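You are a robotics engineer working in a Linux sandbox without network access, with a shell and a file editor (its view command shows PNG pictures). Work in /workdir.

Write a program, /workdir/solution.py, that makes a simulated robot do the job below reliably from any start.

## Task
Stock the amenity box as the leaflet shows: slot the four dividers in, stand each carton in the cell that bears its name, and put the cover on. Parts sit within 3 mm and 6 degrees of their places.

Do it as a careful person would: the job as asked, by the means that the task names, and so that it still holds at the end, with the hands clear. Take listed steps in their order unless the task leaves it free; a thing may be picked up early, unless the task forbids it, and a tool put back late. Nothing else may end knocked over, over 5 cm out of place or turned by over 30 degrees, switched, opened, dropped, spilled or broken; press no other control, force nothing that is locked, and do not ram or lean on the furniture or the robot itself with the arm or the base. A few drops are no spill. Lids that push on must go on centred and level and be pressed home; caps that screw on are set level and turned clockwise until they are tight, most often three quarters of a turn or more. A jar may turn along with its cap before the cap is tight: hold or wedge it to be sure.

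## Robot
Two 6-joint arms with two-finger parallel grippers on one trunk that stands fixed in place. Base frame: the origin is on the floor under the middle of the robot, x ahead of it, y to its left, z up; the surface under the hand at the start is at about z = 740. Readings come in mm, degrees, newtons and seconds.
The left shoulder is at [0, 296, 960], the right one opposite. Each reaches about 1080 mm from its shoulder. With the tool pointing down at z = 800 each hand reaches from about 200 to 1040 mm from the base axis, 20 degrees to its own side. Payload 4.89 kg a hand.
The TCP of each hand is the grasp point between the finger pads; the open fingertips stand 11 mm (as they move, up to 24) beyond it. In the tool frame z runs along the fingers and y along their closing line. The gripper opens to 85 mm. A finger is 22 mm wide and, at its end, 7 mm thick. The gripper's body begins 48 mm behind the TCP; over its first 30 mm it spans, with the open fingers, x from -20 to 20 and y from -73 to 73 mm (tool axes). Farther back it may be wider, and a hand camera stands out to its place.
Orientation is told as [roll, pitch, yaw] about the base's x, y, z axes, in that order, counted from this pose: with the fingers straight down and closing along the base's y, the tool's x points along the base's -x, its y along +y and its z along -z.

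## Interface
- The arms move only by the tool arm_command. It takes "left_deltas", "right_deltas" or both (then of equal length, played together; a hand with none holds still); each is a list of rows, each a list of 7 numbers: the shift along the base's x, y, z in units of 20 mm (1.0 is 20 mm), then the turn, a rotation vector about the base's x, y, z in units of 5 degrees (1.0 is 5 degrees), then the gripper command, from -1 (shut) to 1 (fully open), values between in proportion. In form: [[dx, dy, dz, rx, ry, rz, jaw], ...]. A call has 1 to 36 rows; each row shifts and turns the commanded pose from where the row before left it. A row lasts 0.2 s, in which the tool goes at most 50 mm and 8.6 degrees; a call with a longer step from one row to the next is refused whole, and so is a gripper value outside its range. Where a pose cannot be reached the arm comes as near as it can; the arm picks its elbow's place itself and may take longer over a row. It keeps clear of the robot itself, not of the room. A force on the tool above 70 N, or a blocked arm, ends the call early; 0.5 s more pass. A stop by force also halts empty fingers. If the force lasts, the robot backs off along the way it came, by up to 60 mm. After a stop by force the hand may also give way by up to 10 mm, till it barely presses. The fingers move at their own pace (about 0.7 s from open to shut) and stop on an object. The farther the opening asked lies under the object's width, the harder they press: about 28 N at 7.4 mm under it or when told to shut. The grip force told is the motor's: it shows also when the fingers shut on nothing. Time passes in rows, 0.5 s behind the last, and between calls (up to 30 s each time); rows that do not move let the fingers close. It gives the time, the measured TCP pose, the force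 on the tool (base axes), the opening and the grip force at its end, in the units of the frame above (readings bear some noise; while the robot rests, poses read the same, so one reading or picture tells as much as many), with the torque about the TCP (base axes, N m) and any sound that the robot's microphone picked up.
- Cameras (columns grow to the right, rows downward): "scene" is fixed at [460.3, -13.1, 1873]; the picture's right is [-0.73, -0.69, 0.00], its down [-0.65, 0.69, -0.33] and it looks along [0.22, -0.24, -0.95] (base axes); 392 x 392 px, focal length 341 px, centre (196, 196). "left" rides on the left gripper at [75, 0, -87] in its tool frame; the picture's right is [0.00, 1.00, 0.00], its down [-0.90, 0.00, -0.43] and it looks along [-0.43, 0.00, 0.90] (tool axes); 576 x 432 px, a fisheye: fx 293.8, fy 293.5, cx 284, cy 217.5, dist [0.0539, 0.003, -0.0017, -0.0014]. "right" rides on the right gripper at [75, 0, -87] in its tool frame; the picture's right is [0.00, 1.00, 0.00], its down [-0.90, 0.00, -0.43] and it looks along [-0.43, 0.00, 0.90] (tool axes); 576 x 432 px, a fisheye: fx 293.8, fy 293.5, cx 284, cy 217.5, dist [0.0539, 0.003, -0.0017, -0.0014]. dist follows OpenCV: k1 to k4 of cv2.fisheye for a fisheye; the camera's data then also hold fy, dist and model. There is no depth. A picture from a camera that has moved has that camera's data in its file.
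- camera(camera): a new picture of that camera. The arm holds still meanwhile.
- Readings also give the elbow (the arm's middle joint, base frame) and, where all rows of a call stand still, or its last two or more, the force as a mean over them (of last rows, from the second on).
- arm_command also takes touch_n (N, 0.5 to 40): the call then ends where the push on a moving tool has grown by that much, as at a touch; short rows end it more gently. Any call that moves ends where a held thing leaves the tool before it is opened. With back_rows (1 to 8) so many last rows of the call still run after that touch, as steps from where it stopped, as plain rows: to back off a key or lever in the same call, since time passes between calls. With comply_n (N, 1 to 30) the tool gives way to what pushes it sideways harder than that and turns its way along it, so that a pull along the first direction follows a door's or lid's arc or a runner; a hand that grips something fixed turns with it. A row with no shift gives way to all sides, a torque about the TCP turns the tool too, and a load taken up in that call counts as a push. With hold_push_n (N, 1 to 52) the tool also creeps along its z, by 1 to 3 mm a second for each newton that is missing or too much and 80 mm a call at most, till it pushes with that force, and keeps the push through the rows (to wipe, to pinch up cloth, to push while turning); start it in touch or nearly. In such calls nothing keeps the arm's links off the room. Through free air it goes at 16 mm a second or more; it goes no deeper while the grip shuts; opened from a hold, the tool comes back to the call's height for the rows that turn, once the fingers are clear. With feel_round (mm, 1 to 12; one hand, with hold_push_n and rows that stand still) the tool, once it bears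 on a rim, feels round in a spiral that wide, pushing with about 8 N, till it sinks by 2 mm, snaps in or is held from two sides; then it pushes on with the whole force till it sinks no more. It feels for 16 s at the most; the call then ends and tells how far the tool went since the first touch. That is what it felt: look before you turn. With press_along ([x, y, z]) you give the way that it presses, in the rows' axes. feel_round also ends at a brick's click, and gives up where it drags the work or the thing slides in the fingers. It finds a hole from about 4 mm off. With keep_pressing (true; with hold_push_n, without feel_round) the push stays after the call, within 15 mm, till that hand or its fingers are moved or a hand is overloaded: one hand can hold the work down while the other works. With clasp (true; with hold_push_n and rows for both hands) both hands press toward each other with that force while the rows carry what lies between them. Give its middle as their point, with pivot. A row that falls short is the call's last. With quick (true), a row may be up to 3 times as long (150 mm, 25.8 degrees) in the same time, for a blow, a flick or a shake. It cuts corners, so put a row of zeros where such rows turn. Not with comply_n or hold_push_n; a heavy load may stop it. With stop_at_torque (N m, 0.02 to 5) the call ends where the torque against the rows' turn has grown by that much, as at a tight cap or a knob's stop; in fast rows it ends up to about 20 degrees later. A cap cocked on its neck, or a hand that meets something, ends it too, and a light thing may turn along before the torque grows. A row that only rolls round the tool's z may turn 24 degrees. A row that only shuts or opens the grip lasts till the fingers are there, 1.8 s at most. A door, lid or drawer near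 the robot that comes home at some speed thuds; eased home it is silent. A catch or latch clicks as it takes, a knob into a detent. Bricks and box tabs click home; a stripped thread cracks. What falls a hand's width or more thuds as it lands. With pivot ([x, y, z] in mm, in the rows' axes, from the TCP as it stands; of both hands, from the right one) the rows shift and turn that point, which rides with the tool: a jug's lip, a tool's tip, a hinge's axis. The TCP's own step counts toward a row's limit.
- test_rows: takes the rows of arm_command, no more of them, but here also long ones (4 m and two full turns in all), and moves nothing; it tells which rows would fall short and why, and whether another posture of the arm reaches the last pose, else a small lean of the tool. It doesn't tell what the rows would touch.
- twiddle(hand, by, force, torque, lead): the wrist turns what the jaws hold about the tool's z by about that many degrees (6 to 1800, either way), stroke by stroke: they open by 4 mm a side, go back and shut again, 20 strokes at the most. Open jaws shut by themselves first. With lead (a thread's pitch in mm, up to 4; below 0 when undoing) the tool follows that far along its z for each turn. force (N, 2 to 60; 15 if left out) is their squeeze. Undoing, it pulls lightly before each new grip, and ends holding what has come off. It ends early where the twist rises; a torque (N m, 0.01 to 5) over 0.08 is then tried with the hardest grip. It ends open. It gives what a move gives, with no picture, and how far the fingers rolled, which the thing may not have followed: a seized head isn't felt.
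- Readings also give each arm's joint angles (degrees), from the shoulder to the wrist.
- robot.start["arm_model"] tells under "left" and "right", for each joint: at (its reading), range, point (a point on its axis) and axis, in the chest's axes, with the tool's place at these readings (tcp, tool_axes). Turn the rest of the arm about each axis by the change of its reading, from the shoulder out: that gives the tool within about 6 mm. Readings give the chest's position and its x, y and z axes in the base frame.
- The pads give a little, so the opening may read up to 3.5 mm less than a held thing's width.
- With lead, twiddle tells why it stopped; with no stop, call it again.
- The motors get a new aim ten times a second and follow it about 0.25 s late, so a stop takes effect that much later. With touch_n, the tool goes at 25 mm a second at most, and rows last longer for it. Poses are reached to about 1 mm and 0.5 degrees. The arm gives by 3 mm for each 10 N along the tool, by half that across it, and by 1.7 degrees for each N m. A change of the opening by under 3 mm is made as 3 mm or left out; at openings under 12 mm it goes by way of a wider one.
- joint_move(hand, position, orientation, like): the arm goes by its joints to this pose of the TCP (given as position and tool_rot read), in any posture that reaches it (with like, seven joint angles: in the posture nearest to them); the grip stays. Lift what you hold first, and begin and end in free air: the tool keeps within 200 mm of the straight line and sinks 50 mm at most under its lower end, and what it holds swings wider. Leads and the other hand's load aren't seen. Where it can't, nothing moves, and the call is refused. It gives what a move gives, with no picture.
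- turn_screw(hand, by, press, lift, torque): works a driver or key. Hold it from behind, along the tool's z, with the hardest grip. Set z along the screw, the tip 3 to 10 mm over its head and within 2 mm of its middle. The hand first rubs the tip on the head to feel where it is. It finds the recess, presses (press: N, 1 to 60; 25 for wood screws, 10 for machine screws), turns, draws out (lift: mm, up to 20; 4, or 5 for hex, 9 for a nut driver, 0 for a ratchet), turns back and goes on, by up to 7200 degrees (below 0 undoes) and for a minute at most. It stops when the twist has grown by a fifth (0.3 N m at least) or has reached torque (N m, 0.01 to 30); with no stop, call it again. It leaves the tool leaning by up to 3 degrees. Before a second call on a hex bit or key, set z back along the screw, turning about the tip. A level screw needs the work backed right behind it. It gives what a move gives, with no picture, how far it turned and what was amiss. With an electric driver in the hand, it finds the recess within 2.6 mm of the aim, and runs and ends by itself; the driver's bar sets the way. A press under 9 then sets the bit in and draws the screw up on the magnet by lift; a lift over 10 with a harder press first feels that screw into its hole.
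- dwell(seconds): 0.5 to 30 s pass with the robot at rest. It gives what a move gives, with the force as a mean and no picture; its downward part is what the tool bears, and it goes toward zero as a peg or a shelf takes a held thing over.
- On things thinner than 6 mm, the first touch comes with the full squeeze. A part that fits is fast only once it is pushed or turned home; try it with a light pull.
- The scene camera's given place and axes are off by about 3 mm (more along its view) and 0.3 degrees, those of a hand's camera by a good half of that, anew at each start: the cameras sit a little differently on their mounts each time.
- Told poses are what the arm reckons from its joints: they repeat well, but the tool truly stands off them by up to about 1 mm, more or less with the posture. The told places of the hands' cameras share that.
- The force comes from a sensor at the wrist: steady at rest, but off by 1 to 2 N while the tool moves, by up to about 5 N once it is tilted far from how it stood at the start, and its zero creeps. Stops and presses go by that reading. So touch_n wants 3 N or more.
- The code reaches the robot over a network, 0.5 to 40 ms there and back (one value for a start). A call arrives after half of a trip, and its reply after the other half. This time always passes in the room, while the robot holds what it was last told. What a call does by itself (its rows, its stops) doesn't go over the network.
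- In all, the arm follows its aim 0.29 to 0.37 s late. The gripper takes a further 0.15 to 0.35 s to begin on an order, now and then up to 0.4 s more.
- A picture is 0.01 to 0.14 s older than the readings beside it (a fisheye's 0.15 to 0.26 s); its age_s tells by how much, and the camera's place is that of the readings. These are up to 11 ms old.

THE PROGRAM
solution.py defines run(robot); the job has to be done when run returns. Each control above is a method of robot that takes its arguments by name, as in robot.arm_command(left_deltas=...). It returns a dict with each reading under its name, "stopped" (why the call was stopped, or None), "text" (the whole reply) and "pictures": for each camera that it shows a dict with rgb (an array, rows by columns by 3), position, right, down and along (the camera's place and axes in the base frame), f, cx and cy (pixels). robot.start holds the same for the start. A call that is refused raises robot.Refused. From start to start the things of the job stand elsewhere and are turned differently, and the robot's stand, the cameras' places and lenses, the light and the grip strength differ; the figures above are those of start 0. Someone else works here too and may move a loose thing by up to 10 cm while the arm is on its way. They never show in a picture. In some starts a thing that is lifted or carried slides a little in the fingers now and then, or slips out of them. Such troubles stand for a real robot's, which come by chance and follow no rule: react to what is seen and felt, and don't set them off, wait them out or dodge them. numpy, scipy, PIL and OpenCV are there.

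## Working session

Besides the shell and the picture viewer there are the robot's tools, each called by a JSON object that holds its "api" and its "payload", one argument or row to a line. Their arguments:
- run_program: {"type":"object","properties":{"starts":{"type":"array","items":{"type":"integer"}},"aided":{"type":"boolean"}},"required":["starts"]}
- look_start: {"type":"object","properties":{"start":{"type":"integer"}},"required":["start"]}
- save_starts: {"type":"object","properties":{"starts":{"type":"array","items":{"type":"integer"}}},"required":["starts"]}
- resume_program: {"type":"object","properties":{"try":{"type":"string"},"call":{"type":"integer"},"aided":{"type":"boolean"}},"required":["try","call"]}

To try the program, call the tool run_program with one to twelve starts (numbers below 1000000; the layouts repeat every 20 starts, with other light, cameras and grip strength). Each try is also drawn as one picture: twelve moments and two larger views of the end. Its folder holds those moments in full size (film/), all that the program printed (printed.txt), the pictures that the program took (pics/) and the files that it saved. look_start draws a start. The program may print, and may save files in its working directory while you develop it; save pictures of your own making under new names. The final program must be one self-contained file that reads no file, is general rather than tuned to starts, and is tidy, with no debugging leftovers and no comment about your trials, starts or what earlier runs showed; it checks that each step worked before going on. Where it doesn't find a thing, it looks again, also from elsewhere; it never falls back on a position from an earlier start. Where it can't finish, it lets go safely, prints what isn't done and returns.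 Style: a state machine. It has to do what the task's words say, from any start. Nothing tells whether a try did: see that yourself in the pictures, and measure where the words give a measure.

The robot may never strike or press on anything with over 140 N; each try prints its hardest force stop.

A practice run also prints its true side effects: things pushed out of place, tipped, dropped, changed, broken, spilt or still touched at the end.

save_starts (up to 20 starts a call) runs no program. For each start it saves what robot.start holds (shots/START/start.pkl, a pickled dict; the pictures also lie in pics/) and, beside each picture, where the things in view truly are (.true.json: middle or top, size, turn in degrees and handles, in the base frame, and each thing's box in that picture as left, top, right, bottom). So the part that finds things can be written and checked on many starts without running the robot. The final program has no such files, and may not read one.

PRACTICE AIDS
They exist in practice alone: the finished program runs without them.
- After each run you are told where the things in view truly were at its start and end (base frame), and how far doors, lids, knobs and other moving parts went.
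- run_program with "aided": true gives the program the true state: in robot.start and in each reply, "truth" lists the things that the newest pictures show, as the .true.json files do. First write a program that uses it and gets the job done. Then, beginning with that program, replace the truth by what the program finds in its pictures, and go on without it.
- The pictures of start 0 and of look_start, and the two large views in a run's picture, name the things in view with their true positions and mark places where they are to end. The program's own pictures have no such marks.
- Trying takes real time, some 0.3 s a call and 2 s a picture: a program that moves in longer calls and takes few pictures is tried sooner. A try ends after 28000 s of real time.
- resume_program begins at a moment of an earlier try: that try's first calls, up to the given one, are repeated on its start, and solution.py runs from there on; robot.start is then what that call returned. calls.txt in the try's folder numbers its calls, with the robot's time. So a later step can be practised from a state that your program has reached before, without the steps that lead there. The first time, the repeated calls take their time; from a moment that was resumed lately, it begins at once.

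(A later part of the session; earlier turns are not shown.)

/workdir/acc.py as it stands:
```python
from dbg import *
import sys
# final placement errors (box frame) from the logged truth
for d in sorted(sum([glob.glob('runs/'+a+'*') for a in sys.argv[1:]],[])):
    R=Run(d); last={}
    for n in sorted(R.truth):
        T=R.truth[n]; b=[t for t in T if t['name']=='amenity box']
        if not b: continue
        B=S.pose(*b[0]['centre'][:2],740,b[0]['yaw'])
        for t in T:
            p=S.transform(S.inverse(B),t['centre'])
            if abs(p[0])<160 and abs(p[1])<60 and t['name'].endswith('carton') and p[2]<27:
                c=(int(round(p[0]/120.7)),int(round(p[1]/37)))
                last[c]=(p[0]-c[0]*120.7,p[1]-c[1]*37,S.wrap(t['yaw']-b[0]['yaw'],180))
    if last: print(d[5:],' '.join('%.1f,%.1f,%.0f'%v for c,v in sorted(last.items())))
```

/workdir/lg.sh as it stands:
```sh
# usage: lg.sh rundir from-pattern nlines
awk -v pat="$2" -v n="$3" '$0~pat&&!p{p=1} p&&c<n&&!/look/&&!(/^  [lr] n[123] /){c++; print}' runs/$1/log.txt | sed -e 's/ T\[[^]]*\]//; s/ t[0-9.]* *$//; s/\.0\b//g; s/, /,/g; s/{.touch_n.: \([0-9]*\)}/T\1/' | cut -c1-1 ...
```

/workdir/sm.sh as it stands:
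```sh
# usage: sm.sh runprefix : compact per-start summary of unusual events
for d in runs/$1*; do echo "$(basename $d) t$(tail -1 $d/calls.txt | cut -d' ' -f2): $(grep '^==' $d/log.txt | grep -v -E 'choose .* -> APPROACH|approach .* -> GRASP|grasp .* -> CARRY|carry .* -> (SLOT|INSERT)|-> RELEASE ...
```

{"api": "run_program", "payload": {
  "starts": [10,13,16,17,18,19,22,23,24,25,27,28],
  "aided": true
}}

```text
start 10: the program ran to its end; ended at 503 s after 256 calls; force stops 0; side effects: none; picture: runs/017_start10/film.png
truly, at the start (base frame, mm): amenity box middle [695.0, 51.0, 755.0], turned -85.0 degrees; long divider middle [585.0, 442.0, 756.0], turned -28.0 degrees; short divider middle [545.0, 368.0, 756.0], turned -28.0 degrees; long divider middle [565.0, 405.0, 756.0], turned -28.0 degrees; short divider middle [525.0, 331.0, 756.0], turned -28.0 degrees; shower cap carton middle [554.0, -102.0, 757.0], turned -81.0 degrees; cotton buds carton middle [443.0, -172.0, 757.0], turned 167.0 degrees; shoe sponge carton middle [467.0, -476.0, 757.0], turned -156.0 degrees; dental kit carton middle [872.0, -232.0, 757.0], turned -138.0 degrees; dental kit carton middle [770.0, -222.0, 757.0], turned -89.0 degrees; comb carton middle [464.0, -240.0, 757.0], turned 18.0 degrees; sewing kit carton middle [572.0, -327.0, 757.0], turned -117.0 degrees; ear plugs carton middle [606.0, -171.0, 757.0], turned 20.0 degrees; hand cream carton middle [388.0, -326.0, 757.0], turned -142.0 degrees; bamboo cover middle [450.0, 39.0, 771.0], turned -92.0 degrees; divider stand middle [555.0, 386.0, 746.0], turned -118.0 degrees
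truly, at the end (base frame, mm): amenity box middle [694.0, 52.0, 755.0], turned -84.0 degrees; long divider middle [675.0, 50.0, 758.0], turned -84.0 degrees; short divider middle [703.0, -34.0, 758.0], turned 6.0 degrees; long divider middle [712.0, 54.0, 758.0], turned -84.0 degrees; short divider middle [686.0, 138.0, 758.0], turned 5.0 degrees; shower cap carton middle [646.0, 168.0, 764.0], turned -84.0 degrees; dental kit carton middle [657.0, 49.0, 764.0], turned -84.0 degrees; dental kit carton middle [694.0, 52.0, 764.0], turned -84.0 degrees; comb carton middle [730.0, 56.0, 764.0], turned -84.0 degrees; sewing kit carton middle [670.0, -70.0, 764.0], turned -84.0 degrees; ear plugs carton middle [705.0, -67.0, 764.0], turned -84.0 degrees; bamboo cover middle [694.0, 52.0, 778.0], turned -84.0 degrees; divider stand middle [554.0, 386.0, 746.0], turned -118.0 degrees
The box is stocked and covered.

start 13: the program ran to its end; ended at 494 s after 255 calls; force stops 0; side effects: none; picture: runs/017_start13/film.png
truly, at the start (base frame, mm): amenity box middle [706.0, -47.0, 755.0], turned -92.0 degrees; long divider middle [732.0, 300.0, 756.0], turned -2.0 degrees; short divider middle [729.0, 216.0, 756.0], turned -2.0 degrees; long divider middle [731.0, 258.0, 756.0], turned -2.0 degrees; short divider middle [728.0, 174.0, 756.0], turned -2.0 degrees; shower cap carton middle [545.0, -489.0, 757.0], turned -109.0 degrees; cotton buds carton middle [427.0, -289.0, 757.0], turned -52.0 degrees; shoe sponge carton middle [841.0, -201.0, 757.0], turned 66.0 degrees; dental kit carton middle [612.0, -344.0, 757.0], turned -87.0 degrees; dental kit carton middle [892.0, -328.0, 757.0], turned -28.0 degrees; comb carton middle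 [751.0, -389.0, 757.0], turned -67.0 degrees; sewing kit carton middle [496.0, -240.0, 757.0], turned 173.0 degrees; ear plugs carton middle [612.0, -515.0, 757.0], turned -2.0 degrees; hand cream carton middle [477.0, -368.0, 757.0], turned -146.0 degrees; bamboo cover middle [503.0, -22.0, 771.0], turned -93.0 degrees; divider stand middle [730.0, 237.0, 746.0], turned -92.0 degrees
truly, at the end (base frame, mm): amenity box middle [705.0, -48.0, 755.0], turned -93.0 degrees; long divider middle [686.0, -48.0, 758.0], turned 87.0 degrees; short divider middle [701.0, -135.0, 758.0], turned -2.0 degrees; long divider middle [723.0, -49.0, 758.0], turned 88.0 degrees; short divider middle [709.0, 38.0, 758.0], turned -3.0 degrees; shoe sponge carton middle [747.0, 69.0, 764.0], turned 87.0 degrees; dental kit carton middle [704.0, -48.0, 764.0], turned -92.0 degrees; dental kit carton middle [667.0, -47.0, 764.0], turned -92.0 degrees; comb carton middle [742.0, -50.0, 764.0], turned -92.0 degrees; sewing kit carton middle [662.0, -167.0, 764.0], turned -92.0 degrees; bamboo cover middle [705.0, -48.0, 778.0], turned -93.0 degrees
The box is stocked and covered.

start 16: the program ran to its end; ended at 420 s after 207 calls; force stops 0; side effects: none; picture: runs/017_start16/film.png
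truly, at the start (base frame, mm): amenity box middle [763.0, 80.0, 755.0], turned -77.0 degrees; long divider middle [715.0, 497.0, 756.0], turned 9.0 degrees; short divider middle [728.0, 414.0, 756.0], turned 9.0 degrees; long divider middle [722.0, 455.0, 756.0], turned 9.0 degrees; short divider middle [734.0, 372.0, 756.0], turned 9.0 degrees; shower cap carton middle [685.0, -146.0, 757.0], turned -112.0 degrees; cotton buds carton middle [668.0, -332.0, 757.0], turned 50.0 degrees; shoe sponge carton middle [548.0, -124.0, 757.0], turned -61.0 degrees; dental kit carton middle [598.0, -280.0, 757.0], turned 90.0 degrees; dental kit carton middle [909.0, -220.0, 757.0], turned 126.0 degrees; comb carton middle [755.0, -227.0, 757.0], turned -88.0 degrees; sewing kit carton middle [588.0, -420.0, 757.0], turned -98.0 degrees; ear plugs carton middle [516.0, -376.0, 757.0], turned -6.0 degrees; hand cream carton middle [529.0, -221.0, 757.0], turned 165.0 degrees; bamboo cover middle [560.0, 102.0, 771.0], turned -86.0 degrees; divider stand middle [725.0, 435.0, 746.0], turned -81.0 degrees
truly, at the end (base frame, mm): amenity box middle [759.0, 82.0, 755.0], turned -77.0 degrees; long divider middle [741.0, 78.0, 758.0], turned -77.0 degrees; short divider middle [779.0, -1.0, 758.0], turned 13.0 degrees; long divider middle [777.0, 87.0, 758.0], turned -77.0 degrees; short divider middle [739.0, 166.0, 758.0], turned 13.0 degrees; shower cap carton middle [685.0, -146.0, 757.0], turned -112.0 degrees; cotton buds carton middle [668.0, -332.0, 757.0], turned 50.0 degrees; shoe sponge carton middle [548.0, -124.0, 757.0], turned -61.0 degrees; dental kit carton middle [598.0, -280.0, 757.0], turned 90.0 degrees; dental kit carton middle [909.0, -220.0, 757.0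], turned 126.0 degrees; comb carton middle [755.0, -227.0, 757.0], turned -88.0 degrees; sewing kit carton middle [588.0, -420.0, 757.0], turned -98.0 degrees; ear plugs carton middle [516.0, -376.0, 757.0], turned -6.0 degrees; hand cream carton middle [529.0, -221.0, 757.0], turned 165.0 degrees; bamboo cover middle [560.0, 102.0, 771.0], turned -86.0 degrees; divider stand middle [725.0, 434.0, 746.0], turned -81.0 degrees
Not done: shoe sponge carton, cotton buds carton, shower cap carton, comb carton, dental kit carton, dental kit carton, hand cream carton, ear plugs carton, sewing kit carton, cover

start 17: the program ran to its end; ended at 495 s after 252 calls; force stops 0; side effects: none; picture: runs/017_start17/film.png
truly, at the start (base frame, mm): amenity box middle [729.0, -40.0, 755.0], turned -93.0 degrees; long divider middle [626.0, 332.0, 756.0], turned 19.0 degrees; short divider middle [654.0, 253.0, 756.0], turned 19.0 degrees; long divider middle [640.0, 292.0, 756.0], turned 19.0 degrees; short divider middle [668.0, 213.0, 756.0], turned 19.0 degrees; shower cap carton middle [490.0, -248.0, 757.0], turned -31.0 degrees; cotton buds carton middle [487.0, -426.0, 757.0], turned -58.0 degrees; shoe sponge carton middle [687.0, -559.0, 757.0], turned -8.0 degrees; dental kit carton middle [654.0, -321.0, 757.0], turned 94.0 degrees; dental kit carton middle [776.0, -385.0, 757.0], turned 109.0 degrees; comb carton middle [711.0, -349.0, 757.0], turned -90.0 degrees; sewing kit carton middle [584.0, -388.0, 757.0], turned 10.0 degrees; ear plugs carton middle [637.0, -453.0, 757.0], turned 65.0 degrees; hand cream carton middle [567.0, -486.0, 757.0], turned -2.0 degrees; bamboo cover middle [550.0, -21.0, 771.0], turned -85.0 degrees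; divider stand middle [647.0, 273.0, 746.0], turned -71.0 degrees
truly, at the end (base frame, mm): amenity box middle [728.0, -42.0, 755.0], turned -93.0 degrees; long divider middle [710.0, -41.0, 758.0], turned 87.0 degrees; short divider middle [725.0, -129.0, 758.0], turned -3.0 degrees; long divider middle [747.0, -43.0, 758.0], turned 87.0 degrees; short divider middle [733.0, 44.0, 758.0], turned -3.0 degrees; shower cap carton middle [697.0, 80.0, 764.0], turned -93.0 degrees; dental kit carton middle [728.0, -43.0, 764.0], turned 86.0 degrees; dental kit carton middle [691.0, -40.0, 764.0], turned 87.0 degrees; comb carton middle [766.0, -44.0, 764.0], turned -93.0 degrees; sewing kit carton middle [686.0, -161.0, 764.0], turned 86.0 degrees; ear plugs carton middle [722.0, -163.0, 764.0], turned 87.0 degrees; bamboo cover middle [728.0, -42.0, 778.0], turned -93.0 degrees; divider stand middle [647.0, 273.0, 746.0], turned -71.0 degrees
The box is stocked and covered.

start 18: the program ran to its end; ended at 581 s after 285 calls; force stops 0; side effects: none; picture: runs/017_start18/film.png
truly, at the start (base frame, mm): amenity box middle [769.0, -112.0, 755.0], turned -89.0 degrees; long divider middle [760.0, 277.0, 756.0], turned -18.0 degrees; short divider middle [734.0, 197.0, 756.0], turned -18.0 degrees; long divider middle [747.0, 237.0, 756.0], turned -18.0 degrees; short divider middle [721.0, 158.0, 756.0], turned -18.0 degrees; shower cap carton middle [607.0, -383.0, 757.0], turned -107.0 degrees; cotton buds carton middle [543.0, -446.0, 757.0], turned -122.0 degrees; shoe sponge carton middle [780.0, -592.0, 757.0], turned -56.0 degrees; dental kit carton middle [710.0, -412.0, 757.0], turned -120.0 degrees; dental kit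 carton middle [907.0, -472.0, 757.0], turned 41.0 degrees; comb carton middle [793.0, -427.0, 757.0], turned -87.0 degrees; sewing kit carton middle [587.0, -536.0, 757.0], turned -164.0 degrees; ear plugs carton middle [901.0, -113.0, 757.0], turned 28.0 degrees; hand cream carton middle [635.0, -622.0, 757.0], turned 132.0 degrees; bamboo cover middle [597.0, -91.0, 771.0], turned -92.0 degrees; divider stand middle [740.0, 217.0, 746.0], turned -108.0 degrees
truly, at the end (base frame, mm): amenity box middle [769.0, -112.0, 755.0], turned -89.0 degrees; long divider middle [751.0, -112.0, 758.0], turned -89.0 degrees; short divider middle [771.0, -198.0, 758.0], turned 1.0 degrees; long divider middle [788.0, -112.0, 758.0], turned -89.0 degrees; short divider middle [768.0, -26.0, 758.0], turned 1.0 degrees; shower cap carton middle [731.0, 9.0, 764.0], turned -89.0 degrees; cotton buds carton middle [766.0, 10.0, 764.0], turned -89.0 degrees; shoe sponge carton middle [805.0, 10.0, 764.0], turned -89.0 degrees; dental kit carton middle [770.0, -110.0, 764.0], turned -89.0 degrees; dental kit carton middle [733.0, -111.0, 764.0], turned 91.0 degrees; comb carton middle [807.0, -111.0, 764.0], turned -89.0 degrees; sewing kit carton middle [735.0, -232.0, 764.0], turned -89.0 degrees; ear plugs carton middle [772.0, -232.0, 764.0], turned 91.0 degrees; bamboo cover middle [769.0, -111.0, 778.0], turned -89.0 degrees
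The box is stocked and covered.

start 19: the program ran to its end; ended at 482 s after 248 calls; force stops 0; side effects: none; picture: runs/017_start19/film.png
truly, at the start (base frame, mm): amenity box middle [763.0, -58.0, 755.0], turned -96.0 degrees; long divider middle [764.0, 357.0, 756.0], turned 25.0 degrees; short divider middle [800.0, 280.0, 756.0], turned 25.0 degrees; long divider middle [782.0, 319.0, 756.0], turned 25.0 degrees; short divider middle [817.0, 242.0, 756.0], turned 25.0 degrees; shower cap carton middle [753.0, -508.0, 757.0], turned 13.0 degrees; cotton buds carton middle [510.0, -355.0, 757.0], turned -20.0 degrees; shoe sponge carton middle [698.0, -596.0, 757.0], turned 13.0 degrees; dental kit carton middle [593.0, -349.0, 757.0], turned -99.0 degrees; dental kit carton middle [848.0, -400.0, 757.0], turned -90.0 degrees; comb carton middle [747.0, -388.0, 757.0], turned -85.0 degrees; sewing kit carton middle [657.0, -446.0, 757.0], turned -77.0 degrees; ear plugs carton middle [493.0, -492.0, 757.0], turned 112.0 degrees; hand cream carton middle [843.0, -278.0, 757.0], turned 26.0 degrees; bamboo cover middle [565.0, -52.0, 771.0], turned -94.0 degrees; divider stand middle [791.0, 300.0, 746.0], turned -65.0 degrees
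truly, at the end (base frame, mm): amenity box middle [763.0, -58.0, 755.0], turned -96.0 degrees; long divider middle [744.0, -55.0, 758.0], turned 84.0 degrees; short divider middle [755.0, -143.0, 758.0], turned -6.0 degrees; long divider middle [782.0, -59.0, 758.0], turned 84.0 degrees; short divider middle [772.0, 29.0, 758.0], turned -6.0 degrees; shower cap carton middle [738.0, 66.0, 764.0], turned 85.0 degrees; dental kit carton middle [762.0, -56.0, 764.0], turned -96.0 degrees; dental kit carton middle [725.0, -54.0, 764.0], turned -96.0 degrees; comb carton middle [799.0, -61.0, 764.0], turned -96.0 degrees; sewing kit carton middle [714.0, -174.0, 764.0], turned -96.0 degrees; hand cream carton middle [787.0, -181.0, 764.0], turned 84.0 degrees; bamboo cover middle [762.0, -57.0, 778.0], turned -96.0 degrees
The box is stocked and covered.

start 22: the program ran to its end; ended at 267 s after 135 calls; force stops 0; side effects: none; picture: runs/017_start22/film.png
truly, at the start (base frame, mm): amenity box middle [780.0, -91.0, 755.0], turned -91.0 degrees; long divider middle [714.0, 292.0, 756.0], turned 14.0 degrees; short divider middle [734.0, 210.0, 756.0], turned 14.0 degrees; long divider middle [724.0, 251.0, 756.0], turned 14.0 degrees; short divider middle [744.0, 169.0, 756.0], turned 14.0 degrees; shower cap carton middle [997.0, -355.0, 757.0], turned -77.0 degrees; cotton buds carton middle [534.0, -423.0, 757.0], turned -30.0 degrees; shoe sponge carton middle [643.0, -520.0, 757.0], turned -75.0 degrees; dental kit carton middle [722.0, -368.0, 757.0], turned -81.0 degrees; dental kit carton middle [890.0, -431.0, 757.0], turned -99.0 degrees; comb carton middle [816.0, -385.0, 757.0], turned -90.0 degrees; sewing kit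 carton middle [605.0, -445.0, 757.0], turned 95.0 degrees; ear plugs carton middle [556.0, -316.0, 757.0], turned 176.0 degrees; hand cream carton middle [726.0, -539.0, 757.0], turned -173.0 degrees; bamboo cover middle [614.0, -99.0, 771.0], turned -91.0 degrees; divider stand middle [729.0, 230.0, 746.0], turned -76.0 degrees
truly, at the end (base frame, mm): amenity box middle [778.0, -91.0, 755.0], turned -91.0 degrees; long divider middle [754.0, 251.0, 755.0], turned 4.0 degrees; short divider middle [777.0, -177.0, 758.0], turned -1.0 degrees; long divider middle [796.0, -91.0, 758.0], turned -91.0 degrees; short divider middle [780.0, -4.0, 758.0], turned -1.0 degrees; shower cap carton middle [997.0, -355.0, 757.0], turned -77.0 degrees; cotton buds carton middle [780.0, 31.0, 764.0], turned -91.0 degrees; shoe sponge carton middle [816.0, 30.0, 764.0], turned -91.0 degrees; dental kit carton middle [722.0, -368.0, 757.0], turned -81.0 degrees; dental kit carton middle [890.0, -431.0, 757.0], turned -99.0 degrees; comb carton middle [816.0, -385.0, 757.0], turned -90.0 degrees; sewing kit carton middle [605.0, -445.0, 757.0], turned 95.0 degrees; ear plugs carton middle [556.0, -316.0, 757.0], turned 176.0 degrees; hand cream carton middle [726.0, -539.0, 757.0], turned -173.0 degrees; bamboo cover middle [614.0, -99.0, 771.0], turned -91.0 degrees
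Not done: shower cap carton, comb carton, dental kit carton, dental kit carton, hand cream carton, ear plugs carton, sewing kit carton, cover

start 23: the program ran to its end; ended at 531 s after 270 calls; force stops 0; side effects: none; picture: runs/017_start23/film.png
truly, at the start (base frame, mm): amenity box middle [590.0, -50.0, 755.0], turned -90.0 degrees; long divider middle [500.0, 302.0, 756.0], turned -2.0 degrees; short divider middle [497.0, 218.0, 756.0], turned -2.0 degrees; long divider middle [498.0, 260.0, 756.0], turned -2.0 degrees; short divider middle [496.0, 177.0, 756.0], turned -2.0 degrees; shower cap carton middle [627.0, -250.0, 757.0], turned -9.0 degrees; cotton buds carton middle [360.0, -480.0, 757.0], turned 4.0 degrees; shoe sponge carton middle [394.0, -389.0, 757.0], turned -76.0 degrees; dental kit carton middle [404.0, -278.0, 757.0], turned -6.0 degrees; dental kit carton middle [722.0, -143.0, 757.0], turned 86.0 degrees; comb carton middle [553.0, -367.0, 757.0], turned 33.0 degrees; sewing kit carton middle [438.0, -519.0, 757.0], turned -103.0 degrees; ear plugs carton middle [743.0, -288.0, 757.0], turned 2.0 degrees; hand cream carton middle [732.0, -474.0, 757.0], turned 49.0 degrees; bamboo cover middle [422.0, -31.0, 771.0], turned -95.0 degrees; divider stand middle [498.0, 239.0, 746.0], turned -92.0 degrees
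truly, at the end (base frame, mm): amenity box middle [591.0, -48.0, 755.0], turned -90.0 degrees; long divider middle [573.0, -49.0, 758.0], turned -90.0 degrees; short divider middle [592.0, -135.0, 758.0], turned 0.0 degrees; long divider middle [610.0, -49.0, 758.0], turned -90.0 degrees; short divider middle [592.0, 38.0, 758.0], turned 0.0 degrees; shower cap carton middle [554.0, 72.0, 764.0], turned -90.0 degrees; dental kit carton middle [592.0, -50.0, 764.0], turned -90.0 degrees; dental kit carton middle [555.0, -49.0, 764.0], turned 91.0 degrees; comb carton middle [629.0, -49.0, 764.0], turned 90.0 degrees; ear plugs carton middle [592.0, -170.0, 764.0], turned 90.0 degrees; hand cream carton middle [628.0, -169.0, 764.0], turned 90.0 degrees; bamboo cover middle [591.0, -49.0, 778.0], turned -90.0 degrees; divider stand middle [498.0, 237.0, 746.0], turned -92.0 degrees
The box is stocked and covered.

start 24: the program ran to its end; ended at 220 s after 113 calls; force stops 0; side effects: none; picture: runs/017_start24/film.png
truly, at the start (base frame, mm): amenity box middle [794.0, -4.0, 755.0], turned -91.0 degrees; long divider middle [675.0, 353.0, 756.0], turned 23.0 degrees; short divider middle [707.0, 275.0, 756.0], turned 23.0 degrees; long divider middle [691.0, 314.0, 756.0], turned 23.0 degrees; short divider middle [723.0, 237.0, 756.0], turned 23.0 degrees; shower cap carton middle [608.0, -255.0, 757.0], turned 82.0 degrees; cotton buds carton middle [966.0, -247.0, 757.0], turned -87.0 degrees; shoe sponge carton middle [674.0, -255.0, 757.0], turned -90.0 degrees; dental kit carton middle [949.0, -394.0, 757.0], turned -59.0 degrees; dental kit carton middle [851.0, -409.0, 757.0], turned 100.0 degrees; comb carton middle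 [910.0, -83.0, 757.0], turned 92.0 degrees; sewing kit carton middle [642.0, -360.0, 757.0], turned 144.0 degrees; ear plugs carton middle [753.0, -411.0, 757.0], turned 113.0 degrees; hand cream carton middle [667.0, -547.0, 757.0], turned -141.0 degrees; bamboo cover middle [602.0, 1.0, 771.0], turned -94.0 degrees; divider stand middle [699.0, 295.0, 746.0], turned -67.0 degrees
truly, at the end (base frame, mm): amenity box middle [792.0, -6.0, 755.0], turned -91.0 degrees; long divider middle [774.0, -6.0, 758.0], turned 89.0 degrees; short divider middle [791.0, -92.0, 758.0], turned -1.0 degrees; long divider middle [811.0, -6.0, 758.0], turned 89.0 degrees; short divider middle [794.0, 81.0, 758.0], turned -2.0 degrees; shower cap carton middle [608.0, -255.0, 757.0], turned 82.0 degrees; cotton buds carton middle [966.0, -247.0, 757.0], turned -87.0 degrees; shoe sponge carton middle [832.0, 113.0, 764.0], turned -91.0 degrees; dental kit carton middle [949.0, -394.0, 757.0], turned -59.0 degrees; dental kit carton middle [851.0, -409.0, 757.0], turned 100.0 degrees; comb carton middle [910.0, -83.0, 757.0], turned 92.0 degrees; sewing kit carton middle [642.0, -360.0, 757.0], turned 144.0 degrees; ear plugs carton middle [753.0, -411.0, 757.0], turned 113.0 degrees; hand cream carton middle [667.0, -547.0, 757.0], turned -141.0 degrees; bamboo cover middle [602.0, 1.0, 771.0], turned -94.0 degrees; divider stand middle [699.0, 295.0, 746.0], turned -67.0 degrees
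Not done: cotton buds carton, shower cap carton, comb carton, dental kit carton, dental kit carton, hand cream carton, ear plugs carton, sewing kit carton, cover

start 25: the program ran to its end; ended at 518 s after 258 calls; force stops 0; side effects: none; picture: runs/017_start25/film.png
truly, at the start (base frame, mm): amenity box middle [739.0, 92.0, 755.0], turned -93.0 degrees; long divider middle [778.0, 515.0, 756.0], turned 3.0 degrees; short divider middle [782.0, 431.0, 756.0], turned 3.0 degrees; long divider middle [780.0, 473.0, 756.0], turned 3.0 degrees; short divider middle [784.0, 389.0, 756.0], turned 3.0 degrees; shower cap carton middle [869.0, 12.0, 757.0], turned -164.0 degrees; cotton buds carton middle [577.0, -324.0, 757.0], turned -78.0 degrees; shoe sponge carton middle [560.0, -435.0, 757.0], turned 60.0 degrees; dental kit carton middle [738.0, -405.0, 757.0], turned 53.0 degrees; dental kit carton middle [881.0, -224.0, 757.0], turned 82.0 degrees; comb carton middle [742.0, -244.0, 757.0], turned -170.0 degrees; sewing kit carton middle [504.0, -309.0, 757.0], turned -148.0 degrees; ear plugs carton middle [594.0, -203.0, 757.0], turned -43.0 degrees; hand cream carton middle [484.0, -116.0, 757.0], turned -72.0 degrees; bamboo cover middle [535.0, 171.0, 771.0], turned -90.0 degrees
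truly, at the end (base frame, mm): amenity box middle [737.0, 90.0, 755.0], turned -92.0 degrees; bamboo cover middle [737.0, 91.0, 778.0], turned -93.0 degrees
The box is stocked and covered.

start 27: the program ran to its end; ended at 512 s after 258 calls; force stops 0; side effects: none; picture: runs/017_start27/film.png
truly, at the start (base frame, mm): amenity box middle [603.0, 128.0, 755.0], turned -97.0 degrees; long divider middle [563.0, 514.0, 756.0], turned -7.0 degrees; short divider middle [553.0, 430.0, 756.0], turned -7.0 degrees; long divider middle [558.0, 472.0, 756.0], turned -7.0 degrees; short divider middle [548.0, 389.0, 756.0], turned -7.0 degrees; shower cap carton middle [363.0, -161.0, 757.0], turned 149.0 degrees; cotton buds carton middle [505.0, -216.0, 757.0], turned -59.0 degrees; shoe sponge carton middle [615.0, -396.0, 757.0], turned 89.0 degrees; dental kit carton middle [752.0, -267.0, 757.0], turned -75.0 degrees; dental kit carton middle [640.0, -181.0, 757.0], turned -89.0 degrees; comb carton middle [582.0, -166.0, 757.0], turned -95.0 degrees; sewing kit carton middle [394.0, -324.0, 757.0], turned 72.0 degrees; ear plugs carton middle [532.0, -335.0, 757.0], turned 24.0 degrees; hand cream carton middle [440.0, -212.0, 757.0], turned -76.0 degrees; bamboo cover middle [393.0, 86.0, 771.0], turned -93.0 degrees; divider stand middle [555.0, 451.0, 746.0], turned -97.0 degrees
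truly, at the end (base frame, mm): amenity box middle [600.0, 127.0, 755.0], turned -97.0 degrees; bamboo cover middle [599.0, 126.0, 778.0], turned -97.0 degrees; divider stand middle [555.0, 451.0, 746.0], turned -97.0 degrees
The box is stocked and covered.

start 28: the program ran to its end; ended at 513 s after 269 calls; force stops 0; side effects: none; picture: runs/017_start28/film.png
truly, at the start (base frame, mm): amenity box middle [707.0, -63.0, 755.0], turned 82.0 degrees; long divider middle [744.0, 307.0, 756.0], turned -2.0 degrees; short divider middle [741.0, 223.0, 756.0], turned -2.0 degrees; long divider middle [743.0, 265.0, 756.0], turned -2.0 degrees; short divider middle [740.0, 181.0, 756.0], turned -2.0 degrees; shower cap carton middle [463.0, -284.0, 757.0], turned -101.0 degrees; cotton buds carton middle [554.0, -285.0, 757.0], turned -104.0 degrees; shoe sponge carton middle [558.0, -398.0, 757.0], turned 146.0 degrees; dental kit carton middle [707.0, -393.0, 757.0], turned -2.0 degrees; dental kit carton middle [796.0, -309.0, 757.0], turned 167.0 degrees; comb carton middle [680.0, -533.0, 757.0], turned 23.0 degrees; sewing kit carton middle [556.0, -475.0, 757.0], turned 149.0 degrees; ear plugs carton middle [653.0, -309.0, 757.0], turned 74.0 degrees; hand cream carton middle [446.0, -451.0, 757.0], turned -81.0 degrees; bamboo cover middle [514.0, -25.0, 771.0], turned -94.0 degrees; divider stand middle [742.0, 244.0, 746.0], turned -92.0 degrees
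truly, at the end (base frame, mm): amenity box middle [705.0, -66.0, 755.0], turned 82.0 degrees; long divider middle [723.0, -69.0, 758.0], turned 82.0 degrees; short divider middle [717.0, 20.0, 758.0], turned -8.0 degrees; long divider middle [686.0, -63.0, 758.0], turned 82.0 degrees; short divider middle [693.0, -152.0, 758.0], turned -8.0 degrees; dental kit carton middle [705.0, -65.0, 764.0], turned 82.0 degrees; dental kit carton middle [741.0, -71.0, 764.0], turned -98.0 degrees; ear plugs carton middle [722.0, 54.0, 764.0], turned 82.0 degrees; bamboo cover middle [705.0, -66.0, 778.0], turned -98.0 degrees
The box is stocked and covered.
```

```bash
cd /workdir && sh sm.sh 016; sh sm.sh 017; python acc.py 016 017
```

```text
016_start6 t496.4:  
017_start10 t502.9:  
017_start13 t494.1:  approach sewing kit>CHOOSE; 
017_start16 t419.7:  approach shoe sponge>SEARCH; search shoe sponge>CHOOSE; approach shoe sponge>SEARCH; search shoe sponge>CHOOSE; approach shoe sponge>SEARCH; search shoe sponge>CHOOSE; approach shoe sponge>SEARCH; search shoe sponge>CHOOSE; approach shoe sponge>SEARCH; search shoe sponge>CHOOSE; approach shoe sponge>SEARCH; search shoe sponge>CHOOSE; approach shoe sponge>SEARCH; search shoe sponge>CHOOSE; approach shoe sponge>SEARCH; search shoe sponge>CHOOSE; choose shoe sponge>FINISH; Not done: shoe sponge carton, cotton bud
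017_start17 t495.4:  
017_start18 t581.0:  slot 2short>REGRIP; approach shoe sponge>SEARCH; search shoe sponge>CHOOSE; 
017_start19 t482.5:  
017_start22 t267.3:  carry 2long>DROPPED; dropped 2long>CHOOSE; slot 1short>REGRIP; approach shower cap>FINISH; Not done: shower cap carton, comb carton
017_start23 t530.8:  slot 1short>REGRIP; 
017_start24 t219.5:  approach cotton buds>FINISH; Not done: cotton buds carton, shower cap
017_start25 t518.3:  
017_start27 t512.2:  
017_start28 t513.3:  carry dental kit>DROPPED; dropped dental kit>CHOOSE; 
016_start6 0.4,0.2,0 -0.1,-0.9,0 0.5,-1.2,0 1.5,0.9,1 0.2,1.0,1 0.8,0.6,1 0.5,1.0,1 0.9,-0.3,0 1.0,1.5,0
017_start10 0.3,1.4,0 0.1,0.6,0 1.1,1.7,0 -0.9,-0.1,0 -0.0,0.0,0 -0.2,-0.8,0 -1.9,0.4,0 -1.2,-1.5,0 -1.2,-0.3,0
017_start13 0.5,-0.3,1 -0.4,-1.3,0 1.7,-1.2,0 1.0,-1.0,1 0.1,-1.0,1 0.1,0.1,1 0.4,0.3,1 -0.4,-1.7,1 0.5,0.4,0
017_start17 0.5,-0.3,0 0.6,-0.3,0 0.6,0.8,0 -0.1,-0.1,0 1.0,0.1,-1 0.0,1.1,0 0.3,1.3,-1 0.4,0.3,0 -0.5,0.3,0
017_start18 -0.9,1.1,0 -1.3,-0.9,0 -0.7,1.1,0 -1.6,1.0,0 -2.0,1.0,0 -0.3,1.0,0 -1.3,0.9,0 -0.7,0.9,0 -1.0,0.9,0
017_start19 -0.0,-0.8,1 -0.7,-2.7,1 -0.6,-2.5,0 -0.0,-1.2,0 -1.9,-1.2,0 -0.8,-0.9,0 -0.2,0.4,0 -2.0,-0.6,0 -0.9,-0.3,0
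017_start22 -1.3,-0.1,0 -0.9,-1.1,0
017_start23 0.7,0.0,0 3.7,0.0,0 0.7,1.0,0 1.0,1.0,1 2.0,1.0,0 1.0,1.0,0 0.3,2.0,0 1.3,1.0,0 0.3,0.0,0
017_start24 1.0,0.9,0
017_start25 -0.2,2.8,0 -0.4,0.8,0 0.3,0.8,0 -0.7,1.0,0 -1.0,-0.0,0 0.7,1.0,0 -0.3,0.2,-1 -0.6,0.2,0 0.1,-0.8,0
017_start27 -0.8,0.9,0 -0.4,1.3,0 1.2,0.7,0 -0.6,0.7,0 -0.1,1.0,1 2.4,0.6,0 -0.3,0.4,0 0.2,-0.3,0 0.7,0.1,0
017_start28 0.8,-1.1,0 -0.4,-0.9,0 1.6,-1.2,1 0.1,0.7,0 1.0,0.1,0 0.8,0.5,0 -0.6,1.4,0 0.5,-0.1,0 0.3,0.2,0
```

```bash
cd /workdir && sh lg.sh 017_start16 "on_check second short" 32; echo ------; sh lg.sh 017_start22 "on_check first long" 30
```

```text
== on_check second short divider -> CHOOSE
== on_choose shoe sponge carton -> APPROACH
  l n22  -> 420.8 499.6 1018.4 -0.2 -0.1 0.3 F[0.1,0,-0.7] w12 g0.1
  r n16  -> 433.4 -479.8 833.9 -89.2 24 0.1 F[0.4,-0.1,1] w36 g0
  truth [([759,82,755],-77,0),([548,-124,757],-61,0)]
  fit#177 v[20] 55 black sup 0.36 n21 at 436.3 -471 740 90 -0 0 d [-0,-3.5,0,0,-0,-0.5] sx 2.98
  fit#178 v[20] 55 black sup 0.00 n0 at 423.7 -471.1 740 90.5 0 0 d [0,0,0,0,0,-0] sx 3.00
  fit#179 v[20] 55 black sup 0.00 n0 at 441.7 -470.9 740 90.5 0 0 d [0,-0,0,0,-0,-0] sx 3.00
  fit#180 v[20] 55 black sup 0.36 n21 at 436.3 -462 740 90 -0 0 d [0,-3.7,0,0,-0,-0.5] sx 3.00
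  fit#181 v[20] 55 black sup 0.39 n33 at 436.3 -482 740 90 -0 0 d [-2.1,-3.4,0,0,-0,-0.5] sx 0.34
  fit#182 v[20] 55 black sup 0.00 n0 at 459.7 -541 740 90 0 0 d [0,0,0,0,0,0] sx 3.00
  fit#183 v[20] 55 black sup 0.00 n0 at 450.7 -541 740 90 0 0 d [0,0,0,0,0,0] sx 3.00
  fit#184 v[20] 55 black sup 0.38 n13 at 470.6 -540.1 740 91 0 0 d [0.9,-1.8,-0,0,0,1] sx 2.29
  fit#185 v[20] 55 black sup 0.06 n3 at 457.6 -532 740 91 0 -0 d [0,2.1,-0,-0,0,1] sx 3.00
  fit#186 v[20] 55 black sup 0.00 n0 at 459.7 -550 740 90 0 0 d [0,0,0,0,0,0] sx 3.00
  fit#187 v[20] 55 black sup 0.29 n24 at 436.3 -386.7 740 91.4 -0 -0 d [-2,-1.2,-0,-0,-0,-9.6] sx 1.00
  fit#188 v[20] 55 black sup 0.00 n0 at 425.9 -386.7 740 101 0 0 d [0,0,0,0,0,-0] sx 3.00
  fit#189 v[20] 55 black sup 0.04 n3 at 441.2 -384.2 740 101.9 0 -0 d [-0.4,2.5,-0,-0,0,0.9] sx 1.94
  fit#190 v[20] 55 black sup 0.31 n26 at 436.2 -376.4 740 91.2 -0 0 d [-0.9,-3,0,0,-0,-9.8] sx 1.14
  fit#191 v[20] 55 black sup 0.31 n26 at 436.3 -394.5 740 91 -0 -0 d [-0.6,0.2,-0,-0,-0,-10] sx 0.93
  fit#192 v[20] 55 black sup 0.30 n25 at 436.1 -335.8 740 90.6 -0 -0 d [-0.8,-0.3,-0,-0,-0,-5.4] sx 2.04
  fit#193 v[20] 55 black sup 0.12 n10 at 432.8 -336.6 740 98.2 -0 0 d [-1.3,-5.9,0,0,-0,2.2] sx 1.69
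  fit#194 v[20] 55 black sup 0.01 n1 at 445.3 -334.1 740 95.7 -0 0 d [-0.1,-0.6,-0,0,-0,-0.3] sx 2.99
  fit#195 v[20] 55 black sup 0.35 n25 at 436.1 -326.7 740 90.9 -0 -0 d [-0.8,-1.2,-0,-0,-0,-5.1] sx 2.17
  fit#196 v[20] 55 black sup 0.30 n25 at 436.1 -345.3 740 90.4 -0 -0 d [-1.3,0.7,-0,-0,-0,-5.6] sx 2.00
  fit#197 v[20] 55 black sup 0.04 n3 at 367.2 -448.5 739.9 40.1 0 -0 d [2.2,-1.2,-0.1,-0,0,0.1] sx 1.16
  fit#198 v[20] 55 black sup 0.06 n5 at 358.4 -442.4 740 39.3 -0 0 d [-0.6,0.1,0,0,-0,-0.7] sx 0.83
  fit#199 v[20] 55 black sup 0.02 n2 at 371.5 -454.2 740 39.6 0 -0 d [1.9,0.7,-0,-0,0,-0.4] sx 1.01
  fit#200 v[20] 55 black sup 0.07 n6 at 374.2 -442.7 739.9 40.3 0 -0 d [2.4,-1.3,-0.1,-0,0,0.3] sx 0.87
  fit#201 v[20] 55 black sup 0.05 n4 at 359.7 -454.7 739.9 39.8 0 0 d [1.5,-1.2,-0.1,0,0,-0.2] sx 1.02
== on_approach shoe sponge carton -> SEARCH
  r n16  -> 422.7 -471 959.6 0.1 -0.1 -0.1 F[0,-0.5,-0.1] w84.8 g0.2
------
== on_check first long divider -> CHOOSE
== on_choose second long divider -> APPROACH
  l n18  -> 645.7 275 826 13.4 0 0.3 F[0.5,-0.2,-0.4] w18.8 g0
  truth [([780,-91,755],-91,0),([714,292,756],14,0),([798,-91,758],-91,0)]
  fit#110 v[8] 90 wood sup 0.88 n71 at 727.3 231.7 739.6 13.5 0 -0 d [-1.2,1.3,-0.4,-0,0,-0.1] sx 0.40
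  fit#111 v[8] 90 wood sup 0.93 n52 at 725.5 239.2 739.7 13.5 0 -0 d [-1.2,-0,-0.3,-0,0,-0] sx 0.41
  fit#112 v[8] 90 wood sup 0.91 n78 at 727.7 231.2 739.1 13.5 0 0 d [-0.9,9.8,-0.9,0,0,-0] sx 0.38
  l n4  -> 643.9 275.2 798.8 13.4 -0.2 -0 F[0.4,-0.3,0.4] w18.8 g0.1
  truth [([780,-91,755],-91,0),([714,292,756],14,0),([798,-91,758],-91,0)]
  fit#115 v[9] 90 wood sup 0.97 n60 at 728.1 230.4 739.4 13.7 0.1 -0 d [0.2,-0.9,-0.6,-0,0.1,0.1] sx 0.48
== on_approach second long divider -> GRASP
  l n9 T6 -> 645 274.7 780.9 13.4 -0.2 -0 F[0.1,-0.3,0.3] w18.8 g0.2
  l n4  -> 644.9 274.7 780.9 13.4 -0.2 -0 F[0.1,0.2,0.2] w4.8 g35.1
  l n7  -> 644.9 274.9 835.8 13.4 -0.1 0 F[0.2,-0.6,-1] w4.8 g34.9
== on_grasp second long divider -> CARRY
  l n20  -> 690 182.9 860.6 -21.6 -0.2 0.3 F[0.6,0.3,-0.3] w0 g30.3 t85.7 STOP stopped in row 7 (left hand): the held thing left the tool; the command
== on_carry second long divider -> DROPPED
  l n7  -> 745.9 157.6 960 0 -0.2 -0.1 F[-0.4,-0.2,-0.2] w85.2 g0.1
  truth [([780,-91,755],-91,0),([754,250,755],4,90),([798,-91,758],-91,0)]
== on_dropped second long divider -> CHOOSE
== on_choose first short divider -> APPROACH
  l n8  -> 742.9 168.9 825.9 13.5 0.2 0 F[-0.4,-0.4,0.2] w18.8 g0.1
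  truth [([780,-91,755],-91,0),([734,210,756],14,0),([744,169,756],14,0)]
  fit#120 v[11] 90 wood sup 0.70 n122 at 728.2 230.8 739.8 13.8 0 -0 d [0.2,0.3,-0.2,-0,0,0.1] sx 0.17
  fit#121 v[11] 90 wood sup 0.33 n62 at 726.8 238.7 739.2 14 0 -0 d [0.7,-0.7,-0.8,-0,0,0.3] sx 0.19
  fit#122 v[11] 90 wood sup 0.36 n61 at 731.1 220.2 739.1 13.7 0 -0 d [0.5,-1.7,-0.9,-0,0,0.1] sx 0.21
  fit#123 v[11] 90 wood sup 0.57 n98 at 730.4 231.3 739.9 13.7 0 -0 d [-6.5,0.2,-0.1,-0,0,0] sx 0.16
  fit#124 v[11] 90 wood sup 0.36 n63 at 723 229.5 739.9 13.6 -0 -0 d [3.9,0.2,-0.1,-0,-0,-0] sx 0.50
  l n4  -> 743.1 169 799.1 13.5 0.2 0 F[-0.8,0.5,0.2] w18.8 g0.1
  truth [([780,-91,755],-91,0),([734,210,756],14,0),([744,169,756],14,0)]
```

```bash
cd /workdir && sh lg.sh 017_start23 "on_check shoe" 34; echo -----; sh lg.sh 017_start28 "on_check comb" 26
```

```text
== on_check shoe sponge carton -> CHOOSE
== on_choose cotton buds carton -> APPROACH
  r n24  -> 361.2 -482.6 832.9 4 0 0 F[0.8,0.8,0.9] w36 g0.2
  truth [([591,-48,755],-90,0),([360,-480,757],4,0)]
  fit#241 v[25] 55 pink sup 1.00 n84 at 360.1 -481.6 740.2 3.6 -0 0 d [-0,1.3,0.2,0,-0,-0.2] sx 0.23
  r n4  -> 361.4 -481.8 806 4 0 0 F[0.3,0.1,1] w36 g0.1
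  truth [([591,-48,755],-90,0),([360,-480,757],4,0)]
  fit#244 v[26] 55 pink sup 0.99 n83 at 360.1 -481.7 740 3.5 -0 -0 d [-0,-0.1,0,-0,-0,-0.1] sx 0.23
== on_approach cotton buds carton -> GRASP
  r n10 T6 -> 360.7 -481.9 787.7 3.5 0 0 F[0.1,0.7,1.2] w36 g0.1
  r n4  -> 360.7 -481.9 787.7 3.5 0 0 F[0.4,0.4,1.1] w21.8 g15.3
  r n7  -> 360.4 -481.8 837.7 3.5 0 0 F[0.7,0.3,0.4] w21.8 g15.4
== on_grasp cotton buds carton -> CARRY
  r n25  -> 592.8 70.3 837.8 90.5 -0.2 0.2 F[0.2,0.3,1.3] w21.8 g15.1
  truth [([591,-48,755],-90,0),([592,70,807],90,0)]
  held True at 593.6 69.8 806 90.1 0.2 0.2 d [-0.3,-0.1,-1,-0,0.3,-0.3]
  fit#260 v[27] 335 wood sup 0.95 n386 at 592.5 -50.3 740.2 -90 -0 -0.2 d [0,0.5,0.2,-0.2,-0,-0] sx 0.09
== on_carry cotton buds carton -> INSERT
  r n30 T5 -> 592.9 69.3 795 90.5 -0.2 0.2 F[1.2,0.2,1.2] w21.8 g15.5 t275.2 STOP
== on_insert cotton buds carton -> RELEASE
  r n4  -> 592.9 69.1 795 90.5 -0.7 0.2 F[0.6,0.1,0.4] w28.9 g0.1
  r n10  -> 592.8 69.4 834.8 90.5 -0.7 0.2 F[0,0.2,1.2] w28.9 g0
== on_release cotton buds carton -> CHECK
  truth [([591,-48,755],-90,0),([592,69,764],90,0)]
  fit#263 v[28] 55 pink sup 0.95 n61 at 593.5 67.2 747.7 -89.6 -0 0 d [3.2,1,0.2,0,-0,0.4] sx 0.29
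== on_check cotton buds carton -> CHOOSE
== on_choose shower cap carton -> APPROACH
  r n17  -> 626.4 -253.7 834 -8.4 -0.3 0.3 F[0.5,0.8,0.5] w36 g0
  truth [([591,-48,755],-90,0),([627,-250,757],-9,0)]
  fit#266 v[29] 55 blue sup 1.00 n84 at 627.6 -251.8 739.9 171.4 0 -0 d [-0.5,-1.8,-0.1,-0,0,0.2] sx 0.24
  r n4  -> 626.7 -251.9 806.3 -8.3 -0.3 0.3 F[0.7,0.3,0.3] w36 g0
  truth [([591,-48,755],-90,0),([627,-250,757],-9,0)]
  fit#269 v[30] 55 blue sup 1.00 n84 at 627.7 -251.7 740 171.3 0 -0 d [-0,-0.1,-0,-0,0,-0.1] sx 0.26
== on_approach shower cap carton -> GRASP
-----
== on_check comb carton -> CHOOSE
== on_choose dental kit carton -> APPROACH
  r n15  -> 704.9 -394.4 832.4 -1.5 -0.2 0 F[0.4,0.3,0] w36.1 g0.1
  truth [([705,-66,755],82,0),([707,-393,757],-2,0),([796,-309,757],167,0),([556,-475,757],149,0)]
  fit#271 v[36] 160 green sup 0.96 n137 at 706.8 -393.1 740.1 178.5 -0 0 d [-1.1,-1.9,0.1,0,-0,-0.1] sx 0.19
  r n4  -> 706.5 -392.7 806 -1.5 -0.2 0 F[-1.3,-0.3,-0.1] w36.1 g0.1
  truth [([705,-66,755],82,0),([707,-393,757],-2,0),([796,-309,757],167,0),([556,-475,757],149,0)]
  fit#274 v[37] 160 green sup 0.99 n140 at 706.8 -393.1 739.9 178.5 -0 0 d [0,-0,-0.1,0,-0,0] sx 0.16
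== on_approach dental kit carton -> GRASP
  r n10 T6 -> 706.4 -392.6 787.6 -1.5 -0.2 0 F[-0.4,-0.5,-0.1] w36.1 g0.1
  r n4  -> 706.4 -392.5 787.6 -1.5 -0.2 0 F[-0.6,-0.6,-0.1] w21.6 g9.8
  r n7  -> 706 -392.5 837.4 -1.5 -0.2 0 F[0.6,-0.3,-1.7] w21.6 g9.6
== on_grasp dental kit carton -> CARRY
  r n17  -> 703.5 -64.6 837.3 82.1 -0.6 -0.2 F[1,0.5,-1] w21.6 g10.1
  truth [([705,-66,755],82,0),([704,-64,807],82,0),([796,-309,757],167,0),([556,-475,757],149,0)]
  held True at 704.3 -63.8 806.3 -98 0.4 0.1 d [-0.1,0.1,-0.4,-0,-0.2,-0.1]
  fit#290 v[38] 335 wood sup 1.00 n238 at 705.4 -64.9 740.4 82.1 0.1 0.1 d [0.2,-0.1,0.4,0.1,0.1,-0] sx 0.08
== on_carry dental kit carton -> INSERT
  r n30 T5 -> 705 -64.8 795.1 82.1 -0.5 -0.2 F[0.5,0.2,0.8] w21.6 g9.9 t328 STOP
== on_insert dental kit carton -> RELEASE
  r n4  -> 705.1 -64.8 795.2 82.1 -0.5 -0.2 F[0.8,0.3,-0.1] w29.1 g0.1
  r n10  -> 704.9 -64.7 834.6 82.1 -0.5 -0.2 F[0.2,0.6,-1] w29.1 g0.1
== on_release dental kit carton -> CHECK
  truth [([705,-66,755],82,0),([705,-65,764],82,0),([796,-309,757],167,0),([556,-475,757],149,0)]
  fit#293 v[39] 160 green sup 0.99 n141 at 705.8 -64.2 748.1 82 0 -0 d [0.8,-0.3,0.6,-0,0,-0.1] sx 0.17
== on_check dental kit carton -> CHOOSE
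```

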